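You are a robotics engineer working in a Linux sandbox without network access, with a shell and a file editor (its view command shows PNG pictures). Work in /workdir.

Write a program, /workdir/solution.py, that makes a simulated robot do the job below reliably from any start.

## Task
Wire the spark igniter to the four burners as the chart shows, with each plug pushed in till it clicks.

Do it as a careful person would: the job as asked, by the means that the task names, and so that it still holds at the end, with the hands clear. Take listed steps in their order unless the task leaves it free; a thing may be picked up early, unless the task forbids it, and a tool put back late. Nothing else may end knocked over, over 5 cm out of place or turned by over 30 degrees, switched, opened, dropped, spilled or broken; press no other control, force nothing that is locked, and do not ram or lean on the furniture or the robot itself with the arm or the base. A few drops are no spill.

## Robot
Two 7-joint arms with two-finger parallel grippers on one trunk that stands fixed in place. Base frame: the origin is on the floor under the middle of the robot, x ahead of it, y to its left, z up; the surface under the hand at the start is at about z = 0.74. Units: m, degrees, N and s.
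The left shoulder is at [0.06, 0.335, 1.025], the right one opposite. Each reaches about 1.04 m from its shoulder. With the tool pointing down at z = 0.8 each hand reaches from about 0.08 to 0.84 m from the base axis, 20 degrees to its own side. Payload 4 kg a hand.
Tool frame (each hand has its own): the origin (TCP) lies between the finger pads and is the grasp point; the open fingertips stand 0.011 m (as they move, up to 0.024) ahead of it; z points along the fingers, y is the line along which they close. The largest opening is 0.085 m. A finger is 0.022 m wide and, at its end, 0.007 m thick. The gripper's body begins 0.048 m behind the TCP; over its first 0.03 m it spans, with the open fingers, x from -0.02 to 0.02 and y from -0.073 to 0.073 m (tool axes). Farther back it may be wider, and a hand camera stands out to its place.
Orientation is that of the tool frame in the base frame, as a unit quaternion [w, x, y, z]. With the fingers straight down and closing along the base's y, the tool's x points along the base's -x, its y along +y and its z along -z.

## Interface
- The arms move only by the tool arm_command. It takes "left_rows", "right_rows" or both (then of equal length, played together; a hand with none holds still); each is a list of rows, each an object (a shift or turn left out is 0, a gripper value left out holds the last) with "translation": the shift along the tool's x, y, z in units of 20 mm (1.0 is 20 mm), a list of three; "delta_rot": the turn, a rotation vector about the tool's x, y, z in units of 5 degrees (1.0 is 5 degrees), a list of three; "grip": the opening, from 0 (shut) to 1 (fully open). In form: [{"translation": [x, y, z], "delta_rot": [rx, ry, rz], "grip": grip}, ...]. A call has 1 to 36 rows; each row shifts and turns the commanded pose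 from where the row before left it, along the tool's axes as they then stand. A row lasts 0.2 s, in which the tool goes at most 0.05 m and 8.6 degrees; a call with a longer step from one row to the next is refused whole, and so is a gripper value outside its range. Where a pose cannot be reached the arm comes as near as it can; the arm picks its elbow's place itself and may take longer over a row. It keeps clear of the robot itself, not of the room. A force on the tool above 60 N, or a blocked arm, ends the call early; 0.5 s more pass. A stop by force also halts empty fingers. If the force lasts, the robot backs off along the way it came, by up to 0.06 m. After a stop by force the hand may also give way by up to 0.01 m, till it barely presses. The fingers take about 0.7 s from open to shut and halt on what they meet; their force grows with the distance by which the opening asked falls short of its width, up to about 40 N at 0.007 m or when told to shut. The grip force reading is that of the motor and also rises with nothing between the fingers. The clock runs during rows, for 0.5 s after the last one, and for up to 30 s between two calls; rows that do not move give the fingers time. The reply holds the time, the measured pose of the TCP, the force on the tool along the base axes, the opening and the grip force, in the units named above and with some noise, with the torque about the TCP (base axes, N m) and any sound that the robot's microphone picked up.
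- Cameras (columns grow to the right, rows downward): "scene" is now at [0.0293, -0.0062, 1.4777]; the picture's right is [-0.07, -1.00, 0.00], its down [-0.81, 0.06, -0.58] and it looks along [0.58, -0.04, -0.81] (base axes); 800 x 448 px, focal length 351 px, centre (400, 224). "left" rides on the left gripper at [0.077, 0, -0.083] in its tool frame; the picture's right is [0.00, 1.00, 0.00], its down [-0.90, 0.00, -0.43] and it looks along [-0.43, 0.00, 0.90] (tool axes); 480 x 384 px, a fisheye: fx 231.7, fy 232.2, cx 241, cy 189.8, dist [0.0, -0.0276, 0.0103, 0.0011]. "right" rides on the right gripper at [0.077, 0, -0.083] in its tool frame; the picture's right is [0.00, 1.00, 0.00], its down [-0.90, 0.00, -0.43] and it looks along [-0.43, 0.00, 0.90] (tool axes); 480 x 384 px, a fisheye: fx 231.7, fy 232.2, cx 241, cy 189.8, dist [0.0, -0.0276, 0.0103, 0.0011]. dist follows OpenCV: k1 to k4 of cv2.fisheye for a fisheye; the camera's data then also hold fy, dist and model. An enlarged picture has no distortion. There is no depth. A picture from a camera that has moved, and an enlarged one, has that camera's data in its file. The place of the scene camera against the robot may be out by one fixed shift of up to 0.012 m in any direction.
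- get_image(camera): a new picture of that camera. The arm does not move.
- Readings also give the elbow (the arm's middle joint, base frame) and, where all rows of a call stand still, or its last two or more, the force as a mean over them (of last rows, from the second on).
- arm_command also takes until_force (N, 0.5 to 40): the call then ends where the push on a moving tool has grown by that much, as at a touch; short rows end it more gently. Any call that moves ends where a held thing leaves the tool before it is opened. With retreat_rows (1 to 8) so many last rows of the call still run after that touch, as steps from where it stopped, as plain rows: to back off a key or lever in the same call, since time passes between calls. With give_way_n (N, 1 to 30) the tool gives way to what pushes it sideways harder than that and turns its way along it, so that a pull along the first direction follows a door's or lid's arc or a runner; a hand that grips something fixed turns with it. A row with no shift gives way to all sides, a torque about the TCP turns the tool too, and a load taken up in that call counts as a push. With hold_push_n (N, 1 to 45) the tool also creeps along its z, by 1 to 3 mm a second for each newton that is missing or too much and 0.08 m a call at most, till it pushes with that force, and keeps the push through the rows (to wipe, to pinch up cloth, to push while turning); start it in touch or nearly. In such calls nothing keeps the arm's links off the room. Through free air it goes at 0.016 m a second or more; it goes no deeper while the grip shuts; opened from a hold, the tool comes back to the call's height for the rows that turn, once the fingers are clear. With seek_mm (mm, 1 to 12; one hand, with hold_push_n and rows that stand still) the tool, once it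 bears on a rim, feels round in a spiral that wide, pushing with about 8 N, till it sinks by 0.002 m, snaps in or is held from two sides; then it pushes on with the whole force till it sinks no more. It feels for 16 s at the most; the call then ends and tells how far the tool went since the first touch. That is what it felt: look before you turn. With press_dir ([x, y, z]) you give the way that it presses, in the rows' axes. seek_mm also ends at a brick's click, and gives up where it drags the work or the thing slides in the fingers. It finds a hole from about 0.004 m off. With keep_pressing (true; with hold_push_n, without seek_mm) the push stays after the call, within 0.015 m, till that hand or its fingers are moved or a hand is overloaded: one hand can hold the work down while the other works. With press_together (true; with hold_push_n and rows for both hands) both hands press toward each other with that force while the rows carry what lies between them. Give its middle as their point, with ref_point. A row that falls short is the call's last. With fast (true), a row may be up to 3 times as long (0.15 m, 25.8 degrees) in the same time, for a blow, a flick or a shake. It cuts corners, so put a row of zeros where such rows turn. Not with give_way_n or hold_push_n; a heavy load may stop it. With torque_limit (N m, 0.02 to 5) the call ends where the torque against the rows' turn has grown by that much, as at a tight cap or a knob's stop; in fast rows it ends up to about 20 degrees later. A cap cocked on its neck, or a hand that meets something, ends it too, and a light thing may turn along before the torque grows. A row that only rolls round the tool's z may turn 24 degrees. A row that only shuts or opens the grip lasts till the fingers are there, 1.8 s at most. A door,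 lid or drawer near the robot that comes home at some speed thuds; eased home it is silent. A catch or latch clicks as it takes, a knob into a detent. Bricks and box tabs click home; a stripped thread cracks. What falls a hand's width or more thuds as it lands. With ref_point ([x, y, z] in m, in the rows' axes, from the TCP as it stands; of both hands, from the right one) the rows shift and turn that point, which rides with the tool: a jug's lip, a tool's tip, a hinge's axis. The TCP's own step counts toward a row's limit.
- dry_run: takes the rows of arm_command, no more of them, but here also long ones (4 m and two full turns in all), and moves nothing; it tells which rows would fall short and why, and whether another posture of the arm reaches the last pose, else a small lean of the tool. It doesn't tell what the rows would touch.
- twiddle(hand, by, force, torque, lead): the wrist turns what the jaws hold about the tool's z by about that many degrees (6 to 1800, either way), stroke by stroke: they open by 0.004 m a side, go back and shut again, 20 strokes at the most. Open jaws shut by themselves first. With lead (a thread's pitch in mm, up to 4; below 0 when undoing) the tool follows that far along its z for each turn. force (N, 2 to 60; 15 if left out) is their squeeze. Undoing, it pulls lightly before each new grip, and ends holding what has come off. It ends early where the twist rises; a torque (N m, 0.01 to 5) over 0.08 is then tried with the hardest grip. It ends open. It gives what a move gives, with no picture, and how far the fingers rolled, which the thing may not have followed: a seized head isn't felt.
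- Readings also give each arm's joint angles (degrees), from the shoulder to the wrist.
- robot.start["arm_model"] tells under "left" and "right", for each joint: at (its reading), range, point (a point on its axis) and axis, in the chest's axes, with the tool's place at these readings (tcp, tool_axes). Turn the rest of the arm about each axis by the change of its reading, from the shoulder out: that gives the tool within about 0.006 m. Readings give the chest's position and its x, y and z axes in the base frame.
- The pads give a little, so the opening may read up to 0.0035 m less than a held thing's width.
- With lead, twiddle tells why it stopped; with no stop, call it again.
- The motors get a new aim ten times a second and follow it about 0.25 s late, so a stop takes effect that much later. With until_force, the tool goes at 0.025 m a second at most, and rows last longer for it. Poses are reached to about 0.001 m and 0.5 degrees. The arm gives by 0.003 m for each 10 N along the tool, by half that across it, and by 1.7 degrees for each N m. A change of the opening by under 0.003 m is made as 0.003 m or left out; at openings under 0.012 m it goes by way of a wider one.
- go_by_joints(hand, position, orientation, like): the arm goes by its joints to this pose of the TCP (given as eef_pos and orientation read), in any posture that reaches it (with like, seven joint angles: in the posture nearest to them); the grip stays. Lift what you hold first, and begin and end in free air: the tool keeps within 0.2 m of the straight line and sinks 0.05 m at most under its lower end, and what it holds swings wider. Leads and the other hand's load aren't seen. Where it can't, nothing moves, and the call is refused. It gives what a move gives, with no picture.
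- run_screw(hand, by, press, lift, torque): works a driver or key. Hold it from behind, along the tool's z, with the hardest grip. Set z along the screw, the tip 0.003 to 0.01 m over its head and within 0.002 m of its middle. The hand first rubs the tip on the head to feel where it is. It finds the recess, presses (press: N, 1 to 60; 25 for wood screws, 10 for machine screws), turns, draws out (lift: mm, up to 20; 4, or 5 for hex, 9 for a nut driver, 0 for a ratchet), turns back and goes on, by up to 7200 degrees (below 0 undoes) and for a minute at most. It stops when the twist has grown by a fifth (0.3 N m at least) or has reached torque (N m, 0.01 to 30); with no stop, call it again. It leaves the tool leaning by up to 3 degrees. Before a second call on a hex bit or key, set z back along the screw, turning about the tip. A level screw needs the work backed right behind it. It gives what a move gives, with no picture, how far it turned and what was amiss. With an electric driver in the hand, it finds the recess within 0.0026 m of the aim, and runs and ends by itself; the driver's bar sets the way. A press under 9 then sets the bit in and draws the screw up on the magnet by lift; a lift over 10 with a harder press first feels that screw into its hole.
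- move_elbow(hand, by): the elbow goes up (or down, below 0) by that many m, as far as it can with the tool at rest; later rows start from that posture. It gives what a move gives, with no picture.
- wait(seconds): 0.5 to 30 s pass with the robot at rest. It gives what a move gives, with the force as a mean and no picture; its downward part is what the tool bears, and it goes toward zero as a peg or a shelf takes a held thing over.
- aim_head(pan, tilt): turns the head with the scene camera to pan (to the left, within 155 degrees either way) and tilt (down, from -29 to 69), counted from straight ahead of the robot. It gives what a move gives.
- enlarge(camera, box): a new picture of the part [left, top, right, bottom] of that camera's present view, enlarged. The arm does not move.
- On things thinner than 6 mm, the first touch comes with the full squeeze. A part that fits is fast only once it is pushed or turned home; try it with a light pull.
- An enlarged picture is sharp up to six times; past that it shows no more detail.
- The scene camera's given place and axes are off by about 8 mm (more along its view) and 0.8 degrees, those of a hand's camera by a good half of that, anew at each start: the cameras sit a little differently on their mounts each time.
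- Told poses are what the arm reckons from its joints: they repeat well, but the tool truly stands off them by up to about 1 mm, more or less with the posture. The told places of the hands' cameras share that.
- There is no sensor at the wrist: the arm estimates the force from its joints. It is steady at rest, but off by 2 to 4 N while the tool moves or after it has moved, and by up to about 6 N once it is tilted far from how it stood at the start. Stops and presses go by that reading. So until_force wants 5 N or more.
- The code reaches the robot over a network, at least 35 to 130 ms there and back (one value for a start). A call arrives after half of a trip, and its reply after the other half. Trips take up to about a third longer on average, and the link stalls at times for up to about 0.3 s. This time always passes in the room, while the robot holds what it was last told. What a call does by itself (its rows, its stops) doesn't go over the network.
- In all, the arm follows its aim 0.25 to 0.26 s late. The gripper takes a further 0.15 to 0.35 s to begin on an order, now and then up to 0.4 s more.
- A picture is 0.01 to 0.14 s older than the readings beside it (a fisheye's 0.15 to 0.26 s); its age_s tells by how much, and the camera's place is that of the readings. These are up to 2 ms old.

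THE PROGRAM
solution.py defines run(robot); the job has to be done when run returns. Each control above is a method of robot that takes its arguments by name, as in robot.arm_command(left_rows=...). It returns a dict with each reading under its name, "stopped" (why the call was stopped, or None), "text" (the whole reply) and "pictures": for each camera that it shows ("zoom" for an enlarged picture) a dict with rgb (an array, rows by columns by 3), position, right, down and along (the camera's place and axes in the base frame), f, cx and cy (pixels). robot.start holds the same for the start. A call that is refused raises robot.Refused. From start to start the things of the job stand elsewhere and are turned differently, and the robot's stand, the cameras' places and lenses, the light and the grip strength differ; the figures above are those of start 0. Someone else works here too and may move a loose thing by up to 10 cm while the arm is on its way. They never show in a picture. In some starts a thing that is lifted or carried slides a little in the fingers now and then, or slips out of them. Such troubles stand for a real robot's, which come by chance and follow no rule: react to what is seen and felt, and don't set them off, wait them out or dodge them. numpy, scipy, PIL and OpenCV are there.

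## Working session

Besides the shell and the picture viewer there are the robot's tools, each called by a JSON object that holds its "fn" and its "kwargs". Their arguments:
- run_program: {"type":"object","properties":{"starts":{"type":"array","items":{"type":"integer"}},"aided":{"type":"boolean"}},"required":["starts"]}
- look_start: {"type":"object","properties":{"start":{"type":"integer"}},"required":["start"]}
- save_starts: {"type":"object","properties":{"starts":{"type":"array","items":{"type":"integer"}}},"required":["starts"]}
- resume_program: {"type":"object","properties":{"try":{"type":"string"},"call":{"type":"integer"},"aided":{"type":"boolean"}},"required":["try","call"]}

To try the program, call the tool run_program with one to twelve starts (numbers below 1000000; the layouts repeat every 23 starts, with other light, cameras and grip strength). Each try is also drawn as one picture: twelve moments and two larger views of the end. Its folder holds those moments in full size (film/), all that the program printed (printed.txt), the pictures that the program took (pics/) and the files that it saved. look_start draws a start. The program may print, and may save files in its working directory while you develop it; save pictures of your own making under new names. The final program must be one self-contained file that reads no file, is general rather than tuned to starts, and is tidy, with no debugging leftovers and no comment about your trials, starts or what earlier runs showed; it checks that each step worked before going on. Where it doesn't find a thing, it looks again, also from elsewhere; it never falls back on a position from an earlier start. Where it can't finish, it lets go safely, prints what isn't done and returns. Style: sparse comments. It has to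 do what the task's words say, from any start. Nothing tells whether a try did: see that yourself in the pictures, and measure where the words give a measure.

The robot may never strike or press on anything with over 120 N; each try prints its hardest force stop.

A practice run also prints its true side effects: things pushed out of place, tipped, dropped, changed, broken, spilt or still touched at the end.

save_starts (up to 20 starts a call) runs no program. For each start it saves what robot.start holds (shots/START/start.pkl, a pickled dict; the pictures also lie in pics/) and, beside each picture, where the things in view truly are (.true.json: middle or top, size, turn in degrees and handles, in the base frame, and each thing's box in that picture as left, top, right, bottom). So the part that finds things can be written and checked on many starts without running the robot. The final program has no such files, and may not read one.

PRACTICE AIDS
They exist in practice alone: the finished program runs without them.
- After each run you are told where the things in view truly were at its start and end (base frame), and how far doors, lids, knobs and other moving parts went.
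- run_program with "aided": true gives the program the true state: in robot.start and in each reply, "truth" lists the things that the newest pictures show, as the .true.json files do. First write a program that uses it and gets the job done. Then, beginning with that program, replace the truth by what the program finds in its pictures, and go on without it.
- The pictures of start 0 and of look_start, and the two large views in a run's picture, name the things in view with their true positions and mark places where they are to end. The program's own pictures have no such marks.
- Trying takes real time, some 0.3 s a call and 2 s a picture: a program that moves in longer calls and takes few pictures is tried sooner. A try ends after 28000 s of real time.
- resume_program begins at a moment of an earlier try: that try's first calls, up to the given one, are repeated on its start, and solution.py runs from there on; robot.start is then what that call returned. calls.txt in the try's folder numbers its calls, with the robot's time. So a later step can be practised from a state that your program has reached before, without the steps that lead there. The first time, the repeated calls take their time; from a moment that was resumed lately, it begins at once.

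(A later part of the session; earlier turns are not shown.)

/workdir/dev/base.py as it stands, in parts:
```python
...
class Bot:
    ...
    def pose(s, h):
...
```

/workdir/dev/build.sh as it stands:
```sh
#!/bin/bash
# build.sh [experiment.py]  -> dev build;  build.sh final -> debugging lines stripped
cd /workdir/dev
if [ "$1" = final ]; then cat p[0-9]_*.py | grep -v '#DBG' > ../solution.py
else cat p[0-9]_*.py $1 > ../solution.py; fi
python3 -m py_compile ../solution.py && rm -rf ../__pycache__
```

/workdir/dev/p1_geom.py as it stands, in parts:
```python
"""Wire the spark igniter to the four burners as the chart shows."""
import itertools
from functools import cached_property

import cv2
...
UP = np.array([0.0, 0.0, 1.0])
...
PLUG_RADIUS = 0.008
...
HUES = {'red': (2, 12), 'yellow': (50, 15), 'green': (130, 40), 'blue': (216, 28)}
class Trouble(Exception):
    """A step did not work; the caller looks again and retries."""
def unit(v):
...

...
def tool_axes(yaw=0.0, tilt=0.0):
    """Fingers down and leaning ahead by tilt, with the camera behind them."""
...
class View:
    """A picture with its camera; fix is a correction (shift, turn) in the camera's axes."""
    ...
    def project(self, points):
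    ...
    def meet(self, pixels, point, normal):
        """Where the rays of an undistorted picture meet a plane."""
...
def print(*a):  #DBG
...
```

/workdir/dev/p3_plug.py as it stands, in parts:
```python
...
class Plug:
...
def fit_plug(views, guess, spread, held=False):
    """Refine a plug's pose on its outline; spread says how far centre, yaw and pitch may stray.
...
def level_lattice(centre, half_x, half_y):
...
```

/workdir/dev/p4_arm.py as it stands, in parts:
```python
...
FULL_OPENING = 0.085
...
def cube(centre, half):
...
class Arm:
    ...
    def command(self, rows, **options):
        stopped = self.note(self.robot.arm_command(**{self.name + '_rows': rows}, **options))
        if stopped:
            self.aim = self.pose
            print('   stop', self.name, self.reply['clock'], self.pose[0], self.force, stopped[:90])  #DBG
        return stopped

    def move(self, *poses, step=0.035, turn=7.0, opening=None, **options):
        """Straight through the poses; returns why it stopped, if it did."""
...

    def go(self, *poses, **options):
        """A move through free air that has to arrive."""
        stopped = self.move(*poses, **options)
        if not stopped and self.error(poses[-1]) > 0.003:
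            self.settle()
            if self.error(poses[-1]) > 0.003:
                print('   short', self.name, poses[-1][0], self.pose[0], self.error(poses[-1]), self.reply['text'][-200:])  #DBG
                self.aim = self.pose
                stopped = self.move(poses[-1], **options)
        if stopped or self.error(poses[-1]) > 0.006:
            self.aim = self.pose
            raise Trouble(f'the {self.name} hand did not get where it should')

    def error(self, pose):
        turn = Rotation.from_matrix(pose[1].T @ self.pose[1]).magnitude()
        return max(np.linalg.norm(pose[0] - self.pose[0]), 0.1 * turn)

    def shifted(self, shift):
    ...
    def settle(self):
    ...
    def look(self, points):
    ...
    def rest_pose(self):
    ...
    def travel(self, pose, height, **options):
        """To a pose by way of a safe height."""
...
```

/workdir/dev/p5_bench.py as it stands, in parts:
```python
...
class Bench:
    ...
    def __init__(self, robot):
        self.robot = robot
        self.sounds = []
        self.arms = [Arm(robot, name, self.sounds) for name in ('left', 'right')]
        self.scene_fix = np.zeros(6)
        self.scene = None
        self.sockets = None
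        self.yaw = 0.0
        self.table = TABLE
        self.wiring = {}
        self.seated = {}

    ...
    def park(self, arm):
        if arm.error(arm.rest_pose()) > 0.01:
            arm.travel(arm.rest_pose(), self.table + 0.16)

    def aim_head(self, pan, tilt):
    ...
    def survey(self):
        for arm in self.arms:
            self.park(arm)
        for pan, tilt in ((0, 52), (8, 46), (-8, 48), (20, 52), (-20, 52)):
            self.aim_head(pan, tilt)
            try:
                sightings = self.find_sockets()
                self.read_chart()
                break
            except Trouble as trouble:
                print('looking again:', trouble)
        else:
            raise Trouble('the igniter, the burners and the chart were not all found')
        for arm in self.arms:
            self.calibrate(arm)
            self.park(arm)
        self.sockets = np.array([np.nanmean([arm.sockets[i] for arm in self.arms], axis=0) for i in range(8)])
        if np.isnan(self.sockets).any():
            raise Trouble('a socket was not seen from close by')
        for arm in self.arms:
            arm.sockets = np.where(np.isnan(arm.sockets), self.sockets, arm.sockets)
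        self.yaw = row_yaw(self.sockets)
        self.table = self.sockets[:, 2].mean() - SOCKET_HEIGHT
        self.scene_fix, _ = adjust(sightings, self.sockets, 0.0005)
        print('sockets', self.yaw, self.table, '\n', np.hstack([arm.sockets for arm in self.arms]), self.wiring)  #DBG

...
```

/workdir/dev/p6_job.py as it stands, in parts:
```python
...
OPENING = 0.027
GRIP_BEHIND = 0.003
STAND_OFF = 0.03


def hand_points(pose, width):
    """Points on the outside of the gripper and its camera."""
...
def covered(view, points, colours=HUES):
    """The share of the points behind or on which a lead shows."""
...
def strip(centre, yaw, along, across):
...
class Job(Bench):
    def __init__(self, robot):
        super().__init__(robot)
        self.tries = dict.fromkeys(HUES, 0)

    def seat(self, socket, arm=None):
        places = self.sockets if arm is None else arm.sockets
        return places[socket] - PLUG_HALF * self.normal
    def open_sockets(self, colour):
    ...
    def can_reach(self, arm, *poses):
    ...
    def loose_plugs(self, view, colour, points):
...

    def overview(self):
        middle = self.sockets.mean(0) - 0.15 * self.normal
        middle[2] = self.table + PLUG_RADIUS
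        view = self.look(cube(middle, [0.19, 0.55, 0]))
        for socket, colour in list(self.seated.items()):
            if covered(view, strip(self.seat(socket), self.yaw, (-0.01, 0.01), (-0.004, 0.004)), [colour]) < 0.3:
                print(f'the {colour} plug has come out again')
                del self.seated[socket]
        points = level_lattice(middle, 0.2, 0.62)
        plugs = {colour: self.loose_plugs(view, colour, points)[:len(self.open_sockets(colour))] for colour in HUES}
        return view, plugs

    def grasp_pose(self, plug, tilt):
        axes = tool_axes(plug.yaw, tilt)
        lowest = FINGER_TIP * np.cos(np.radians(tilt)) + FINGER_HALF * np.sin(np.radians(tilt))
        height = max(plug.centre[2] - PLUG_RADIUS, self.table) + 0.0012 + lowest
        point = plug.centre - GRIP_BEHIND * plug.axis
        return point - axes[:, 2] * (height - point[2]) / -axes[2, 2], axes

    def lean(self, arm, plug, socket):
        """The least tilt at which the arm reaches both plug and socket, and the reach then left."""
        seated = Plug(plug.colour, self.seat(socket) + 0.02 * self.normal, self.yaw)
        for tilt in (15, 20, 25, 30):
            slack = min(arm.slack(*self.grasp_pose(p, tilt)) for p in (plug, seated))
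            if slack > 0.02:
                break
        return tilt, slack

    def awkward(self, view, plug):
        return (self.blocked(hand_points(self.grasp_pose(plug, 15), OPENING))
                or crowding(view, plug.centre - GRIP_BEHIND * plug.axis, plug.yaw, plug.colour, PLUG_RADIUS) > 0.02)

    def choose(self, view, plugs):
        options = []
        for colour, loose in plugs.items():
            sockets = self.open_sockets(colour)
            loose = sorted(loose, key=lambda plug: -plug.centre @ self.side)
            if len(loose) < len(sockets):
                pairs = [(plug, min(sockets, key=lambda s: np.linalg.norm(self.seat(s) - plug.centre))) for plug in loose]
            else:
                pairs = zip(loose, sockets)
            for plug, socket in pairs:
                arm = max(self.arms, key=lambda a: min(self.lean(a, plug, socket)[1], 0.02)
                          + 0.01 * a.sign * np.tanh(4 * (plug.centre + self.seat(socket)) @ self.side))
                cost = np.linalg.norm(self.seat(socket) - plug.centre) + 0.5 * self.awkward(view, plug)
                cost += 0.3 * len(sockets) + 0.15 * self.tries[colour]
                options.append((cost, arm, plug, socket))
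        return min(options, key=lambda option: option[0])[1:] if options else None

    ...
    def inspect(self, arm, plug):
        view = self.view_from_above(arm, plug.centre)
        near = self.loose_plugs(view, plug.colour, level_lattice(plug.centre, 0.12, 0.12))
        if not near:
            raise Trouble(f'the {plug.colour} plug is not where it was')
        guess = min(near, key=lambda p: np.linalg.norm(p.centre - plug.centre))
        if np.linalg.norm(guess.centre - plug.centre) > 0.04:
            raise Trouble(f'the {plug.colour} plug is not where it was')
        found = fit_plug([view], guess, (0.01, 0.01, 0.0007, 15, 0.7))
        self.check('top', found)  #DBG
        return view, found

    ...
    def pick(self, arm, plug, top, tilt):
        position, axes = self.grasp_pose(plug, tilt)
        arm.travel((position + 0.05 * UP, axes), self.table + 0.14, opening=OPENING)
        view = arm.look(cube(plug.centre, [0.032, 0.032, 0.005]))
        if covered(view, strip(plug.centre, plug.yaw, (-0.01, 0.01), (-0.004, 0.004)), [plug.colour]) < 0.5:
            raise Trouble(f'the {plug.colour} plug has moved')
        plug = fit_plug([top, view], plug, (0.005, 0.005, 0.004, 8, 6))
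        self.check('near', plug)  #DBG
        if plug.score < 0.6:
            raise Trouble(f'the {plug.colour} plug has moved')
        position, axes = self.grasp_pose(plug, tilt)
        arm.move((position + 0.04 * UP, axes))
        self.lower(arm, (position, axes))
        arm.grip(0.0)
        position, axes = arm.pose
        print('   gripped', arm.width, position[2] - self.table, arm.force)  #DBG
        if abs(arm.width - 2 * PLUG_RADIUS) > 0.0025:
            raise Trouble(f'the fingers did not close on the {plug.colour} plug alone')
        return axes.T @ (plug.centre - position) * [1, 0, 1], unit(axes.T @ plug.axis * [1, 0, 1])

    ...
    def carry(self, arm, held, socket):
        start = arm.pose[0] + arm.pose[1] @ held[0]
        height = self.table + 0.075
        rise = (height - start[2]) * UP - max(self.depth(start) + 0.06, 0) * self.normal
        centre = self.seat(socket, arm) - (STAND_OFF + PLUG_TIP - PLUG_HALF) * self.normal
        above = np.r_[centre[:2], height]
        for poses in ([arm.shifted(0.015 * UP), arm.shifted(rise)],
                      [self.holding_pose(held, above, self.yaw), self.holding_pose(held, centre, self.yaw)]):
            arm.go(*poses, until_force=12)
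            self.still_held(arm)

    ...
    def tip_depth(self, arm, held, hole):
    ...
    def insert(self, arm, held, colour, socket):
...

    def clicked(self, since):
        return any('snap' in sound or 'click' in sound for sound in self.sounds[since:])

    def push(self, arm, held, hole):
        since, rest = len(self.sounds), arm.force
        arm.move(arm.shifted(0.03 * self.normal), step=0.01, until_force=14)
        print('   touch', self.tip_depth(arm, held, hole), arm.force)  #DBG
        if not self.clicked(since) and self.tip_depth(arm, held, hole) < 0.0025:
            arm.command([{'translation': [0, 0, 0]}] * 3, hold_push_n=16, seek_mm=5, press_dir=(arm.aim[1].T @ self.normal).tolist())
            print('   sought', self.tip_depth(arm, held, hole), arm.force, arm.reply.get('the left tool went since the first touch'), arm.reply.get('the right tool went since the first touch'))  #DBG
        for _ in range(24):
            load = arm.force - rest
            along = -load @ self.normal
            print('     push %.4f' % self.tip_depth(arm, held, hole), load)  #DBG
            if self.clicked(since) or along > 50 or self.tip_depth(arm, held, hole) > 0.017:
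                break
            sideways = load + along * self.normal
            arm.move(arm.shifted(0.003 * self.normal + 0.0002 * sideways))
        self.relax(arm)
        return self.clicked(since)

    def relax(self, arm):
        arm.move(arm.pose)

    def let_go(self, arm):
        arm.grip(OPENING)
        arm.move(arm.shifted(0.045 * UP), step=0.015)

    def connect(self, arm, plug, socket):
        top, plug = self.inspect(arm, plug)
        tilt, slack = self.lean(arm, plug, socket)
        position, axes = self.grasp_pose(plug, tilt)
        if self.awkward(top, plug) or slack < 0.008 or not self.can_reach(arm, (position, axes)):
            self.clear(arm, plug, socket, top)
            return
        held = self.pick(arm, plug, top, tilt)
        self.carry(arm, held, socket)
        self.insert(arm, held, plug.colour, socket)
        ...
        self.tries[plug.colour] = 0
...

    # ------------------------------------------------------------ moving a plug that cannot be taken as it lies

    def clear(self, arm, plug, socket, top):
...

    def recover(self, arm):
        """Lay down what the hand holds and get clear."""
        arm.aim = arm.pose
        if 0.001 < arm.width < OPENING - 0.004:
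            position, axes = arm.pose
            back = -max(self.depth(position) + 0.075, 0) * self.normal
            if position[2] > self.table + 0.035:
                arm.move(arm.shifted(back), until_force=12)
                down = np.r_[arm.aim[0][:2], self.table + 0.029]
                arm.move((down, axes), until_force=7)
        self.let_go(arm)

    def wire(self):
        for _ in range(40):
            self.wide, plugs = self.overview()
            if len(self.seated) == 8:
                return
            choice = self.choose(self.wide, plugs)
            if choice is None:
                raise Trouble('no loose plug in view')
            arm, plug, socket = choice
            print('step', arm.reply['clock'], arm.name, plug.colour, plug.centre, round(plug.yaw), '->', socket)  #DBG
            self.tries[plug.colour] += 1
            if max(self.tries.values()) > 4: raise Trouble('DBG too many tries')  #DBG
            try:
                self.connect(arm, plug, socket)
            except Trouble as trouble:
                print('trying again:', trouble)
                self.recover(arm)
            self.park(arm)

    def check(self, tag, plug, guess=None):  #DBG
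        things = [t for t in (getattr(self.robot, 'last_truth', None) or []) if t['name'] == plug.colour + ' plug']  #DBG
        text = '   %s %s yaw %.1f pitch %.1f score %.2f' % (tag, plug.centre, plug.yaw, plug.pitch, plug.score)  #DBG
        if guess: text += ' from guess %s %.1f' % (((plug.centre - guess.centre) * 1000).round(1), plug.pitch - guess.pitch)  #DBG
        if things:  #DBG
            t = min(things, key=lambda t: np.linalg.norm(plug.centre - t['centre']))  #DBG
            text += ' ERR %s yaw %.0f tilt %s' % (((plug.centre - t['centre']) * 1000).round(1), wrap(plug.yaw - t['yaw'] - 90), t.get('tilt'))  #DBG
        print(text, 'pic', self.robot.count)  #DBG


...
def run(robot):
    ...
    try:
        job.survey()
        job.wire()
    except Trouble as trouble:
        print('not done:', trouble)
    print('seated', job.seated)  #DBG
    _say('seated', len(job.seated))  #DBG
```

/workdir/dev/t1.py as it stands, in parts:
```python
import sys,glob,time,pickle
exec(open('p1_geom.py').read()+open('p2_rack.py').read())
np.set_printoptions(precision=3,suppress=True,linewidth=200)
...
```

```bash
cd /workdir; cut -c1-170 runs/011_start1/log.txt | tail -n +15 | head -150
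```

```text
   top [ 0.615  -0.3965  0.7476] yaw 14.5 pitch -0.5 score 0.96 ERR [-0.   0.5 -0.4] yaw 0 tilt 90 pic 49
   near [ 0.6148 -0.3963  0.7488] yaw 14.5 pitch -0.4 score 0.98 ERR [-0.2  0.7  0.8] yaw 1 tilt 90 pic 53
   gripped 0.0159 0.029155026163774078 [ 2.3 -0.9  0.5]
   held [ 0.5938 -0.355   0.7869] yaw -0.2 pitch 0.5 score 1.00 from guess [ 0.1 -0.2  0.3] 0.7 ERR [-0.2  0.   0.9] yaw -0 tilt 90 pic 60
   hole True [-0.     -0.015   0.1119] tilt 14.6 ahead 0.0027 depth 0.0206
   stop right 85.8 [ 0.6228 -0.3549  0.8049] [ 0.7 -1.9  0.4] stopped in row 3 (right hand): the force on the tool changed by as much as was asked; the 
   touch 0.006813011765327066 [ 0.7 -1.9  0.4]
     push 0.0068 [ 0.2  0.1 -0.4]
     push 0.0069 [-5.6  0.2  0. ]
     push 0.0068 [-11.6  -0.2   1.9]
     push 0.0071 [-17.4   0.    3.2]
   heard snap 88.9
     push 0.0110 [-13.9   0.8   1.8]
   short right [ 0.33 -0.45  1.08] [ 0.3271 -0.4496  1.0778] 0.003661966684720111 , 101.7, 34.4, 93.5, 156.5]
right_elbow: [0.0402, -0.581, 1.3617]
chest position: [0.0001, -0.0001, 1.0248]
chest axes: [[1.0, 0.0, 0.0], [0.0, 1.0, 0.0], [0.0, 0.0, 1.0]]
head pan, tilt: [-0.1, 52.1]
step 97.1 right green [ 0.5847 -0.2598  0.7477] 4 -> 3
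   top [ 0.5796 -0.2592  0.7476] yaw 5.9 pitch -0.5 score 0.96 ERR [-0.4 -0.2 -0.4] yaw -0 tilt 90 pic 78
   near [ 0.5794 -0.2591  0.749 ] yaw 5.9 pitch -0.4 score 0.99 ERR [-0.6 -0.1  1. ] yaw -0 tilt 90 pic 82
   gripped 0.0159 0.02765502616377402 [ 2.  -0.7  1.1]
   held [ 0.5941 -0.1212  0.7845] yaw 0.3 pitch 0.6 score 1.00 from guess [-0.4  0.1 -0.1] 0.4 ERR [-0.9 -0.2  1.5] yaw 0 tilt 91 pic 89
   hole True [0.0007 0.2751 0.0595] tilt 14.9 ahead 0.0023 depth 0.0191
   stop right 124.7 [ 0.623  -0.1189  0.8045] [ 2.7 -1.8 -1.9] stopped in row 3 (right hand): the force on the tool changed by as much as was asked; the 
   touch 0.006770942722504299 [ 2.7 -1.8 -1.9]
     push 0.0068 [ 1.3  0.5 -2.2]
     push 0.0067 [-4.3 -1.1  1.6]
     push 0.0067 [-11.5  -2.5   1.6]
     push 0.0067 [-15.6  -3.7   3.5]
   heard snap 127.7
     push 0.0106 [-12.9  -1.2   3.1]
   short right [ 0.33 -0.45  1.08] [ 0.3275 -0.4498  1.0772] 0.0037589892258426045 4, 101.5, 35.6, 95.1, 153.9]
right_elbow: [0.048, -0.592, 1.3539]
chest position: [0.0001, -0.0001, 1.0248]
chest axes: [[1.0, 0.0, 0.0], [0.0, 1.0, 0.0], [0.0, 0.0, 1.0]]
head pan, tilt: [-0.1, 52.1]
step 34.0 left blue [0.6066 0.3107 0.7477] -30 -> 4
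   top [0.6064 0.3107 0.7472] yaw -31.3 pitch -0.4 score 0.98 ERR [ 0.4 -0.3 -0.8] yaw -0 tilt 90 pic 107
   near [0.6065 0.3107 0.747 ] yaw -31.4 pitch -0.5 score 0.99 ERR [ 0.5 -0.3 -1. ] yaw -0 tilt 90 pic 111
   gripped 0.0159 0.02655502616377403 [-2.5  1.1  2.7]
   held [0.5949 0.2546 0.782 ] yaw -0.3 pitch 0.4 score 1.00 from guess [ 0.2 -0.1  0.3] 0.6 ERR [-0.1 -0.4 -1. ] yaw -0 tilt 90 pic 118
   hole True [0.001  0.4038 0.2397] tilt 14.8 ahead 0.0047 depth 0.0197
   stop left 163.2 [0.6209 0.2543 0.8029] [-0.1  0.2  0.2] stopped in row 3 (left hand): the force on the tool changed by as much as was asked; the c
   touch 0.005163483948454998 [-0.1  0.2  0.2]
     push 0.0052 [ 1.8 -0.8  0.7]
     push 0.0051 [-2.6 -0.4  2.2]
     push 0.0051 [-9.1  0.1  4. ]
     push 0.0051 [-14.8   0.6   4. ]
     push 0.0068 [-13.7   0.4   1.4]
   heard snap 166.9
     push 0.0096 [-17.3   1.6   2.4]
step 173.5 left blue [0.5319 0.1878 0.7477] -12 -> 2
   top [0.5327 0.1874 0.7473] yaw -14.2 pitch -0.3 score 0.96 ERR [ 0.7 -0.6 -0.7] yaw -0 tilt 90 pic 135
   near [0.5328 0.1876 0.7464] yaw -14.1 pitch 0.4 score 0.98 ERR [ 0.8 -0.4 -1.6] yaw -0 tilt 90 pic 139
   gripped 0.0159 0.026455026163774042 [-1.1  1.   0.4]
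   held [ 0.5927 -0.074   0.7846] yaw -0.2 pitch 0.8 score 1.00 from guess [-0.5 -0.4  0. ] 0.8 ERR [ 0.7 -1.  -1.4] yaw -0 tilt 90 pic 146
   hole True [-0.0004 -0.1569 -0.1642] tilt 13.7 ahead 0.0033 depth 0.0206
   stop left 208.0 [ 0.6214 -0.0732  0.8038] [-0.1 -0.3 -1.2] stopped in row 3 (left hand): the force on the tool changed by as much as was asked; the c
   touch 0.005606493397578725 [-0.1 -0.3 -1.2]
     push 0.0056 [ 1.4 -1.6 -0.2]
     push 0.0056 [-4.3  2.2  2.1]
     push 0.0057 [-9.6  4.   3.6]
     push 0.0057 [-13.8   4.1   3.5]
     push 0.0059 [-17.    4.3   4.1]
     push 0.0063 [-19.2   3.3   3. ]
     push 0.0071 [-23.7   5.1   3.8]
   heard snap 213.3
     push 0.0108 [-20.9   3.8   2.1]
   short left [0.33 0.45 1.08] [0.3287 0.4512 1.0772] 0.003312099032335955  100.7, 35.6, 95.5, 154.0]
right_elbow: [0.0501, -0.591, 1.3548]
chest position: [-0.0001, -0.0001, 1.0248]
chest axes: [[1.0, 0.0, 0.0], [0.0, 1.0, 0.0], [0.0, 0.0, 1.0]]
head pan, tilt: [-0.1, 52.1]
step 223.2 left red [0.5701 0.0958 0.7477] -24 -> 5
   top [0.5686 0.096  0.7477] yaw -24.9 pitch -0.6 score 0.98 ERR [-0.4 -1.  -0.3] yaw 0 tilt 90 pic 167
   near [0.5687 0.0963 0.747 ] yaw -24.9 pitch -0.4 score 0.99 ERR [-0.3 -0.7 -1. ] yaw 0 tilt 90 pic 171
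   stop left 234.7 [0.5623 0.1011 0.7657] [-0.3  1.4  1.2] stopped in row 2 (left hand): the force on the tool changed by as much as was asked; the c
   gripped 0.0157 0.027055026163774087 [-0.5  1.3  0.1]
   held [0.594  0.1337 0.784 ] yaw -0.6 pitch 0.7 score 1.00 from guess [-0.1 -0.3  0.1] 0.7 ERR [-0.  -0.3 -1. ] yaw -1 tilt 91 pic 179
   hole True [0.0012 0.4863 0.4083] tilt 14.7 ahead 0.0024 depth 0.0203
   stop left 249.1 [0.6224 0.1348 0.8041] [-1.5  0.7 -0.5] stopped in row 3 (left hand): the force on the tool changed by as much as was asked; the c
   touch 0.005388759658734994 [-1.5  0.7 -0.5]
     push 0.0054 [ 1.7 -1.2  0.1]
     push 0.0053 [-2.6 -0.9  1.4]
     push 0.0054 [-9.   0.6  3.2]
     push 0.0054 [-14.5   1.4   3.7]
     push 0.0058 [-19.5   2.    5.6]
     push 0.0063 [-23.7   3.    5.3]
   heard snap 253.6
     push 0.0098 [-19.6   1.3   1.8]
   short left [0.33 0.45 1.08] [0.3273 0.4477 1.0799] 0.003548238999842077 1, 100.7, 35.7, 95.5, 153.9]
right_elbow: [0.0501, -0.592, 1.3549]
chest position: [0.0001, 0.0001, 1.0249]
chest axes: [[1.0, 0.0, 0.0], [0.0, 1.0, 0.0], [0.0, 0.0, 1.0]]
head pan, tilt: [-0.1, 52.1]
step 136.7 right red [ 0.5104 -0.0316  0.7477] -24 -> 0
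   top [ 0.5095 -0.0311  0.748 ] yaw -24.7 pitch -0.7 score 0.94 ERR [-0.5 -0.1  0. ] yaw 0 tilt 90 pic 199
   short right [ 0.5021 -0.0277  0.8173] [ 0.5052 -0.0279  0.8181] 0.003190100343358011 -46.0, 92.4, 60.1, 59.5, 69.3]
right_elbow: [0.375, -0.25, 1.2918]
chest position: [0.0001, 0.0001, 1.0249]
chest axes: [[1.0, 0.0, 0.0], [0.0, 1.0, 0.0], [0.0, 0.0, 1.0]]
head pan, tilt: [-0.1, 52.1]
   near [ 0.5092 -0.0312  0.7493] yaw -24.7 pitch -0.8 score 0.99 ERR [-0.8 -0.2  1.3] yaw 0 tilt 90 pic 205
   gripped 0.0157 0.028855026163774 [ 1.5 -1.2  1.3]
   held [0.5924 0.0184 0.7863] yaw -0.4 pitch 0.7 score 1.00 from guess [-0.4 -0.1  0. ] 0.8 ERR [-0.6 -0.6  1.3] yaw -0 tilt 91 pic 212
   hole True [0.0008 0.3341 0.1161] tilt 15.0 ahead 0.0031 depth 0.0200
   heard snap 291.1
   stop right 291.1 [0.6255 0.0192 0.8053] [ 8.3  0.2 -0.2] stopped in row 3 (right hand): the force on the tool changed by as much as was asked; the 
   touch 0.01031944701745722 [ 8.3  0.2 -0.2]
     push 0.0103 [ 6.9  2.1 -1.8]
step 299.4 right yellow [ 0.5472 -0.211   0.7477] 18 -> 6
   short right [ 0.5922 -0.2111  0.8797] [ 0.5885 -0.2111  0.8799] 0.003727517181143251 3.8, 78.9, 50.5, 75.4, 132.1]
right_elbow: [0.388, -0.441, 1.2641]
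chest position: [0.0001, 0.0001, 1.0249]
chest axes: [[1.0, 0.0, 0.0], [0.0, 1.0, 0.0], [0.0, 0.0, 1.0]]
head pan, tilt: [-0.1, 52.1]
   top [ 0.5455 -0.2107  0.7485] yaw 20.0 pitch -0.7 score 0.91 ERR [-0.5  0.3  0.5] yaw 0 tilt 90 pic 226
   near [ 0.5451 -0.2106  0.7492] yaw 20.1 pitch -1.6 score 0.99 ERR [-0.9  0.4  1.2] yaw 0 tilt 90 pic 230
   gripped 0.0159 0.028455026163774044 [ 0.9 -1.8  1.4]
   held [ 0.5931 -0.235   0.7855] yaw -0.2 pitch 0.7 score 1.00 from guess [-0.6 -0.1 -0.1] 1.0 ERR [-0.9  0.   1.5] yaw -0 tilt 91 pic 237
   hole True [-0.0003 -0.1034 -0.1146] tilt 15.5 ahead 0.0021 depth 0.0197
   heard snap 325.6
   stop right 325.6 [ 0.626  -0.2349  0.8045] [ 7.5 -0.9 -2. ] stopped in row 3 (right hand): the force on the tool changed by as much as was asked; the 
   touch 0.009641664004645393 [ 7.5 -0.9 -2. ]
     push 0.0096 [ 5.3  0.8 -2.4]
   short right [ 0.33 -0.45  1.08] [ 0.3247 -0.4497  1.0785] 0.005516339365920163 5, 101.8, 32.5, 91.8, 159.4]
right_elbow: [0.0309, -0.5648, 1.373]
chest position: [0.0001, 0.0001, 1.0249]
chest axes: [[1.0, 0.0, 0.0], [0.0, 1.0, 0.0], [0.0, 0.0, 1.0]]
head pan, tilt: [-0.1, 52.1]
step 334.6 right yellow [ 0.4987 -0.0796  0.7477] 18 -> 1
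   top [ 0.4982 -0.0789  0.7486] yaw 20.1 pitch -0.7 score 0.94 ERR [ 0.2 -0.9  0.6] yaw 0 tilt 90 pic 251
   near [ 0.4979 -0.0787  0.7492] yaw 20.0 pitch -1.0 score 0.98 ERR [-0.1 -0.7  1.2] yaw 0 tilt 90 pic 255
   gripped 0.0157 0.029255026163774067 [ 2.1 -0.9  1.7]
   held [ 0.593  -0.0267  0.7865] yaw 0.3 pitch 1.0 score 1.00 from guess [-0.4  0.2 -0. ] 0.9 ERR [-1.   0.3  1.5] yaw 0 tilt 91 pic 262
   hole True [0.0007 0.2788 0.2823] tilt 15.0 ahead 0.0023 depth 0.0205
   stop right 361.6 [ 0.6219 -0.0271  0.8062] [ 1.  -2.2  0.4] stopped in row 3 (right hand): the force on the tool changed by as much as was asked; the 
   touch 0.00612306667259362 [ 1.  -2.2  0.4]
     push 0.0061 [ 0.2 -0.7 -0.7]
     push 0.0061 [-4.2 -0.7  0.4]
     push 0.0062 [-10.   -2.3   2.3]
     push 0.0062 [-14.7  -3.9   3.6]
     push 0.0065 [-18.9  -3.7   3.9]
   heard snap 365.3
     push 0.0107 [-15.5  -1.6   2.6]
   short right [ 0.33 -0.45  1.08] [ 0.3266 -0.4511  1.0763] 0.005143928459844707 1, 101.7, 33.2, 92.2, 158.7]
right_elbow: [0.036, -0.572, 1.3691]
chest position: [-0.0001, 0.0002, 1.0249]
chest axes: [[1.0, 0.0, 0.0], [0.0, 1.0, 0.0], [0.0, 0.0, 1.0]]
```

View /workdir/runs/011_start1/film.png

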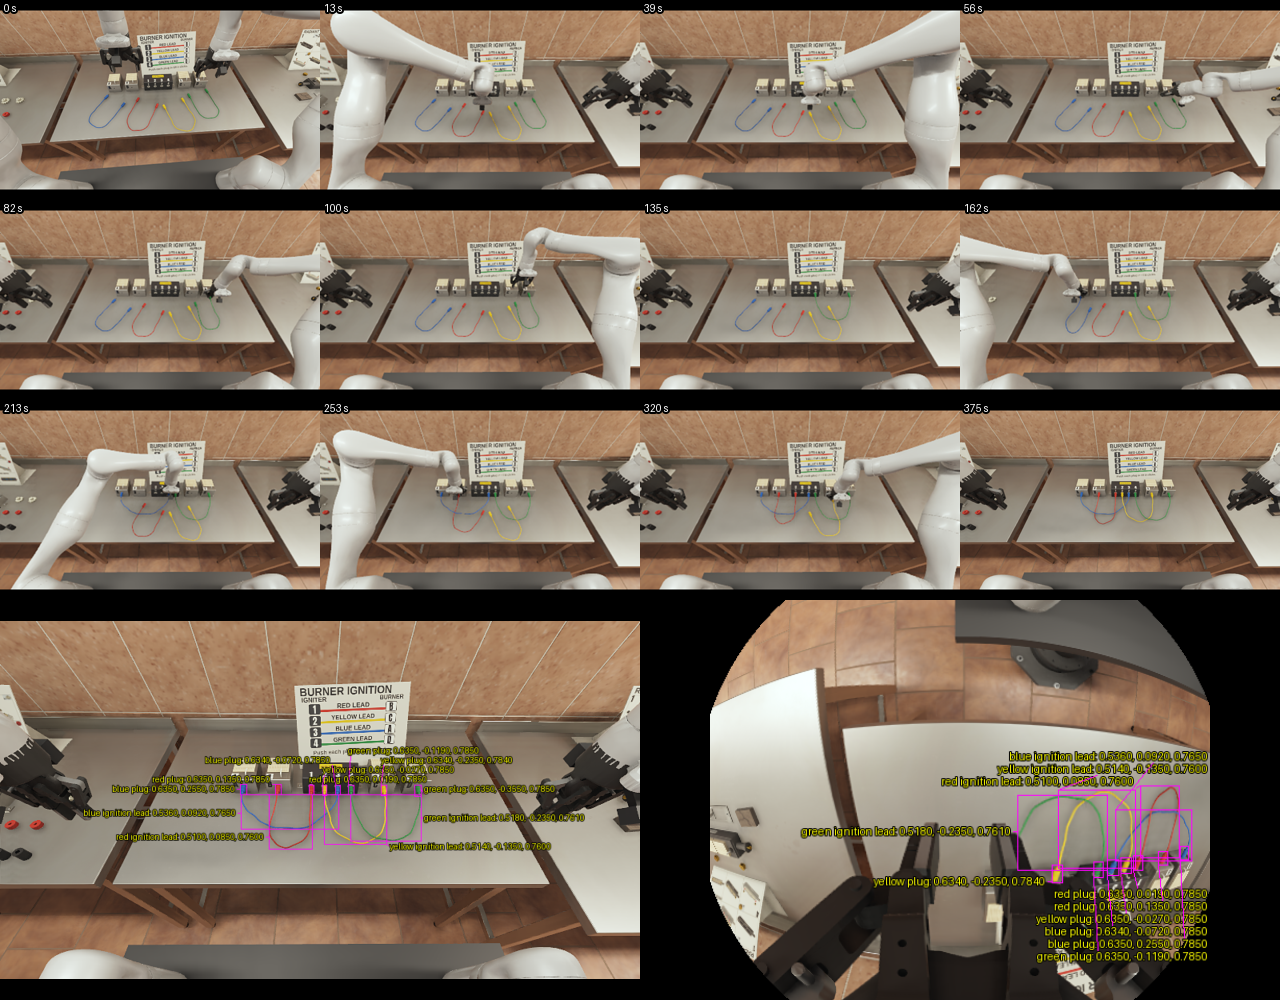

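```bash
cd /workdir/dev; cp p6_job.py ../v/p6_v011.py; python3 - <<'E'
s=open('p6_job.py').read()
def sub(a,b):
    global s
    assert s.count(a)==1,(s.count(a),a)
    s=s.replace(a,b)
def between(a,b,new):
    global s
    i=s.index(a); j=s.index(b,i)
    s=s[:i]+new+s[j:]

between('    def overview(self):','    def grasp_pose(','''    def overview(self):
        middle = self.sockets.mean(0) - 0.15 * self.normal
        middle[2] = self.table + PLUG_RADIUS
        self.wide = self.look(cube(middle, [0.19, 0.55, 0]))
        for socket, colour in list(self.seated.items()):
            if covered(self.wide, strip(self.seat(socket), self.yaw, (-0.01, 0.01), (-0.004, 0.004)), [colour]) < 0.3:
                self.verify([socket])
        return self.choose(self.wide, level_lattice(middle, 0.22, 0.65))

    def search(self):
        """Look for a loose plug from elsewhere: with the head turned, then with the hands."""
        middle = self.sockets.mean(0) - 0.13 * self.normal
        middle[2] = self.table + PLUG_RADIUS
        for pan, tilt in ((30, 60), (-30, 60), self.gaze):
            self.aim_head(pan, tilt)
            choice = self.choose(View(self.scene, self.scene_fix), level_lattice(middle, 0.3, 0.8))
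            if choice:
                self.aim_head(*self.gaze)
                return choice
        for arm in self.arms:
            for offset in (0.42, 0.25, 0.08):
                point = middle + offset * arm.sign * self.side
                arm.travel((point + 0.07 * self.normal + 0.2 * UP, tool_axes(self.yaw)), self.table + 0.2, opening=FULL_OPENING)
                choice = self.choose(arm.look(cube(point, [0.2, 0.14, 0])), level_lattice(point, 0.24, 0.16))
                if choice:
                    break
            self.park(arm)
            if choice:
                return choice
        raise Trouble('no loose plug is in view')

''')
sub('''    def choose(self, view, plugs):
        options = []
        for colour, loose in plugs.items():
            sockets = self.open_sockets(colour)
            loose = sorted(loose, key=lambda plug: -plug.centre @ self.side)
''','''    def choose(self, view, points):
        """The arm, plug and socket to go on with, or None."""
        options = []
        for colour in HUES:
            sockets = self.open_sockets(colour)
            loose = sorted(self.loose_plugs(view, colour, points)[:len(sockets)], key=lambda plug: -plug.centre @ self.side)
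''')
sub('''        found = fit_plug([view], guess, (0.01, 0.01, 0.0007, 15, 0.7))
''','''        fits = []
        for height in (0.0, 0.015, 0.03):
            centre = view.meet(view.project(guess.centre), guess.centre + height * UP, UP)
            fits.append(fit_plug([view], Plug(plug.colour, centre, guess.yaw), (0.01, 0.01, 0.0007, 15, 0.7)))
        found = max(fits, key=lambda p: p.score - 5 * p.centre[2])
''')
sub('''        if covered(view, strip(plug.centre, plug.yaw, (-0.01, 0.01), (-0.004, 0.004)), [plug.colour]) < 0.5:
            raise Trouble(f'the {plug.colour} plug has moved')
        plug = fit_plug([top, view], plug, (0.005, 0.005, 0.004, 8, 6))
        self.check('near', plug)  #DBG
        if plug.score < 0.6:
''','''        guess, plug = plug, fit_plug([top, view], plug, (0.005, 0.005, 0.004, 8, 6))
        if plug.score < 0.85:
            ray = unit(top.position - guess.centre)
            starts = [Plug(plug.colour, guess.centre + t * ray, guess.yaw, pitch)
                      for t in (-0.012, 0.0, 0.012) for pitch in (0, -20, 20)]
            plug = max((fit_plug([top, view], s, (0.01, 0.01, 0.01, 8, 15)) for s in starts), key=lambda p: p.score)
        self.check('near', plug)  #DBG
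        if plug.score < 0.6:
''')
sub('''        start = arm.pose[0] + arm.pose[1] @ held[0]
        height = self.table + 0.075
''','''        start = arm.pose[0] + arm.pose[1] @ held[0]
        height = self.table + 0.075
''')
between('    def clicked(self, since):','    def let_go(','''    def clicked(self, since):
        """Whether a plug has clicked in and not popped out again."""
        heard = re.findall('snap|click|pop', ' '.join(self.sounds[since:]))
        return bool(heard) and heard[-1] != 'pop'

    def push(self, arm, held, hole):
        since, rest, sought = len(self.sounds), arm.force, False
        arm.move(arm.shifted(0.011 * self.normal), step=0.006)
        for _ in range(24):
            load, depth = arm.force - rest, self.tip_depth(arm, held, hole)
            along = -load @ self.normal
            print('     push %.4f' % depth, load)  #DBG
            if self.clicked(since) or along > MOST_PUSH or depth > 0.015:
                break
            if along > 8 and depth < 0.003:
                if sought:
                    break
                arm.move(arm.pose)
                arm.feel_for_hole(self.normal)
                sought = True
                print('   sought', self.tip_depth(arm, held, hole), arm.force, arm.reply['stopped'])  #DBG
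            else:
                arm.move(arm.shifted(0.003 * self.normal + 0.0002 * (load + along * self.normal)))
        arm.move((arm.pose[0] + 0.001 * self.normal, arm.aim[1]))
        print('   relaxed', arm.force - rest)  #DBG
        return self.clicked(since)

''')
between('    def connect(self, arm, plug, socket):','    # ------------------------------------------------------------ moving a plug','''    def plug_in(self, arm, held, colour, socket):
        self.insert(arm, held, colour, socket)
        self.let_go(arm)
        self.seated[socket] = colour
        plug = self.plug_at(arm, arm.look(cube(self.seat(socket, arm), 0.03)), socket)
        if not self.home(arm, plug, socket):
            self.doubtful.add(socket)

    def connect(self, arm, plug, socket):
        top, plug = self.inspect(arm, plug)
        tilt, slack = self.lean(arm, plug, socket)
        position, axes = self.grasp_pose(plug, tilt)
        if self.awkward(top, plug) or slack < 0.008 or not self.can_reach(arm, (position, axes)):
            self.clear(arm, plug, socket, top)
            return
        held = self.pick(arm, plug, top, tilt)
        self.carry(arm, held, socket)
        self.plug_in(arm, held, plug.colour, socket)
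        self.tries[plug.colour] = 0

    # ------------------------------------------------------------ checking

    def plug_at(self, arm, view, socket):
        """The plug that a hand's camera shows at a socket, or None."""
        starts = [Plug(self.seated[socket], self.seat(socket, arm) - out * self.normal, self.yaw) for out in (0, 0.005)]
        plug = max((fit_plug([view], s, (0.003, 0.001, 0.0003, 3, 0.7)) for s in starts), key=lambda p: p.score)
        self.check('seat %d gap %.1f' % (socket, 1000 * (self.seat(socket, arm) - plug.centre) @ self.normal), plug)  #DBG
        return plug if plug.score > 0.45 else None

    def home(self, arm, plug, socket):
        return plug is not None and (self.seat(socket, arm) - plug.centre) @ self.normal < 0.0025

    def verify(self, sockets):
        """Look at plugs from close by and push home one that stands out; True if all were home."""
        for arm in self.arms:
            own = [s for s in sockets if (self.sockets[s] - self.sockets[:4].mean(0)) @ self.side * arm.sign > 0]
            for socket in sorted(own, key=lambda s: self.sockets[s] @ self.side * arm.sign):
                seat = self.seat(socket, arm)
                arm.travel((seat + 0.09 * UP - 0.01 * self.normal, tool_axes(self.yaw, 15)), self.table + 0.14, opening=0.06)
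                view = arm.look(cube(seat, 0.035))
                plug = self.plug_at(arm, view, socket)
                self.doubtful.discard(socket)
                if not self.home(arm, plug, socket):
                    colour = self.seated.pop(socket)
                    print(f'a {colour} plug is not home')
                    if plug is not None:
                        self.reseat(arm, plug, socket, view)
                    self.park(arm)
                    return False
            self.park(arm)
        return True

    def reseat(self, arm, plug, socket, view):
        self.seated[socket] = plug.colour
        self.doubtful.add(socket)
        held = self.pick(arm, plug, view, self.lean(arm, plug, socket)[0])
        del self.seated[socket]
        self.doubtful.discard(socket)
        arm.go(arm.shifted(-STAND_OFF * self.normal), step=0.012)
        self.plug_in(arm, held, plug.colour, socket)

''')
between('    def recover(self, arm):','    def check(self, tag','''    def recover(self, arm):
        """Lay down what the hand holds and get clear."""
        arm.aim = position, axes = arm.pose
        if position[2] < self.table + 0.13:
            if 0.001 < arm.width < OPENING - 0.004 and position[2] > self.table + 0.035:
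                arm.move(arm.shifted(-max(self.depth(position) + 0.075, 0) * self.normal), step=0.015)
                arm.move((np.r_[arm.aim[0][:2], self.table + 0.029], axes), until_force=7)
            self.let_go(arm)
        self.park(arm)

    def step(self):
        """One more plug; True once all are in and have been seen to be."""
        if self.doubtful:
            self.verify(sorted(self.doubtful))
            return False
        if len(self.seated) == len(self.sockets):
            return self.verify(sorted(self.seated))
        arm, plug, socket = self.overview() or self.search()
        print('step', arm.reply['clock'], arm.name, plug.colour, plug.centre, round(plug.yaw), '->', socket)  #DBG
        self.tries[plug.colour] += 1
        if max(self.tries.values()) > 5: raise KeyboardInterrupt  #DBG
        self.connect(arm, plug, socket)
        self.park(arm)
        return False

    def wire(self):
        for _ in range(MOST_STEPS):
            try:
                if self.step():
                    return
            except (Trouble, self.robot.Refused) as trouble:
                print('trying again:', trouble)
                self.stand_clear()

    def stand_clear(self):
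        for arm in self.arms:
            try:
                self.recover(arm)
            except (Trouble, self.robot.Refused) as trouble:
                print(trouble)

    def report(self):
        missing = [colour for colour in HUES if colour not in self.wiring
                   or any(s not in self.seated or s in self.doubtful for s in self.wiring[colour])]
        print('not done: leads not plugged in at both ends: ' + ', '.join(missing) if missing else 'all four leads are in')

''')
between('    try:\n        job.survey()','    print(\'seated\', job.seated)','''    try:
        job.survey()
        job.wire()
    except (Trouble, robot.Refused) as trouble:
        print(trouble)
    except KeyboardInterrupt: pass  #DBG
    job.stand_clear()
    job.report()
''')
sub('''STAND_OFF = 0.03
''','''STAND_OFF = 0.03
MOST_PUSH = 52
MOST_STEPS = 45
''')
sub('''        self.tries = dict.fromkeys(HUES, 0)
''','''        self.tries = dict.fromkeys(HUES, 0)
        self.doubtful = set()
        self.wide = None
''')
sub("    _say('seated', len(job.seated))  #DBG","    _say('seated', len(job.seated), 'troubles', open('log.txt').read().count('trying again'), 'moves', open('log.txt').read().count('to a free place'))  #DBG")
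open('p6_job.py','w').write(s)

s=open('p1_geom.py').read()
sub('import itertools\n','import itertools\nimport re\n')
open('p1_geom.py','w').write(s)

s=open('p5_bench.py').read()
sub('''            self.aim_head(pan, tilt)
            try:''','''            self.gaze = pan, tilt
            self.aim_head(pan, tilt)
            try:''')
sub('''        self.scene = None
''','''        self.scene = None
        self.gaze = None
''')
sub('''        if arm.error(arm.rest_pose()) > 0.01:
            arm.travel(arm.rest_pose(), self.table + 0.16)''','''        if arm.error(arm.rest_pose()) > 0.02:
            arm.travel(arm.rest_pose(), self.table + 0.16, within=0.015)''')
open('p5_bench.py','w').write(s)

s=open('p4_arm.py').read()
between('    def go(self, *poses','    def error(','''    def go(self, *poses, within=0.003, **options):
        """A move through free air that has to arrive."""
        stopped = self.move(*poses, **options)
        if not stopped and self.error(poses[-1]) > within:
            self.settle()
            if self.error(poses[-1]) > within:
                print('   short', self.name, poses[-1][0], self.pose[0], round(self.error(poses[-1]), 4))  #DBG
                self.aim = self.pose
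                stopped = self.move(poses[-1], **options)
        if stopped or self.error(poses[-1]) > 2 * within:
            self.aim = self.pose
            raise Trouble(f'the {self.name} hand did not get where it should')

    def feel_for_hole(self, way):
        self.command([{'translation': [0, 0, 0]}] * 3, hold_push_n=14, seek_mm=6, press_dir=(self.aim[1].T @ way).tolist())
        self.aim = self.pose

''')
sub("stopped[:90])  #DBG","stopped[15:80])  #DBG")
open('p4_arm.py','w').write(s)
E
./build.sh
```

```text
(no output)
```

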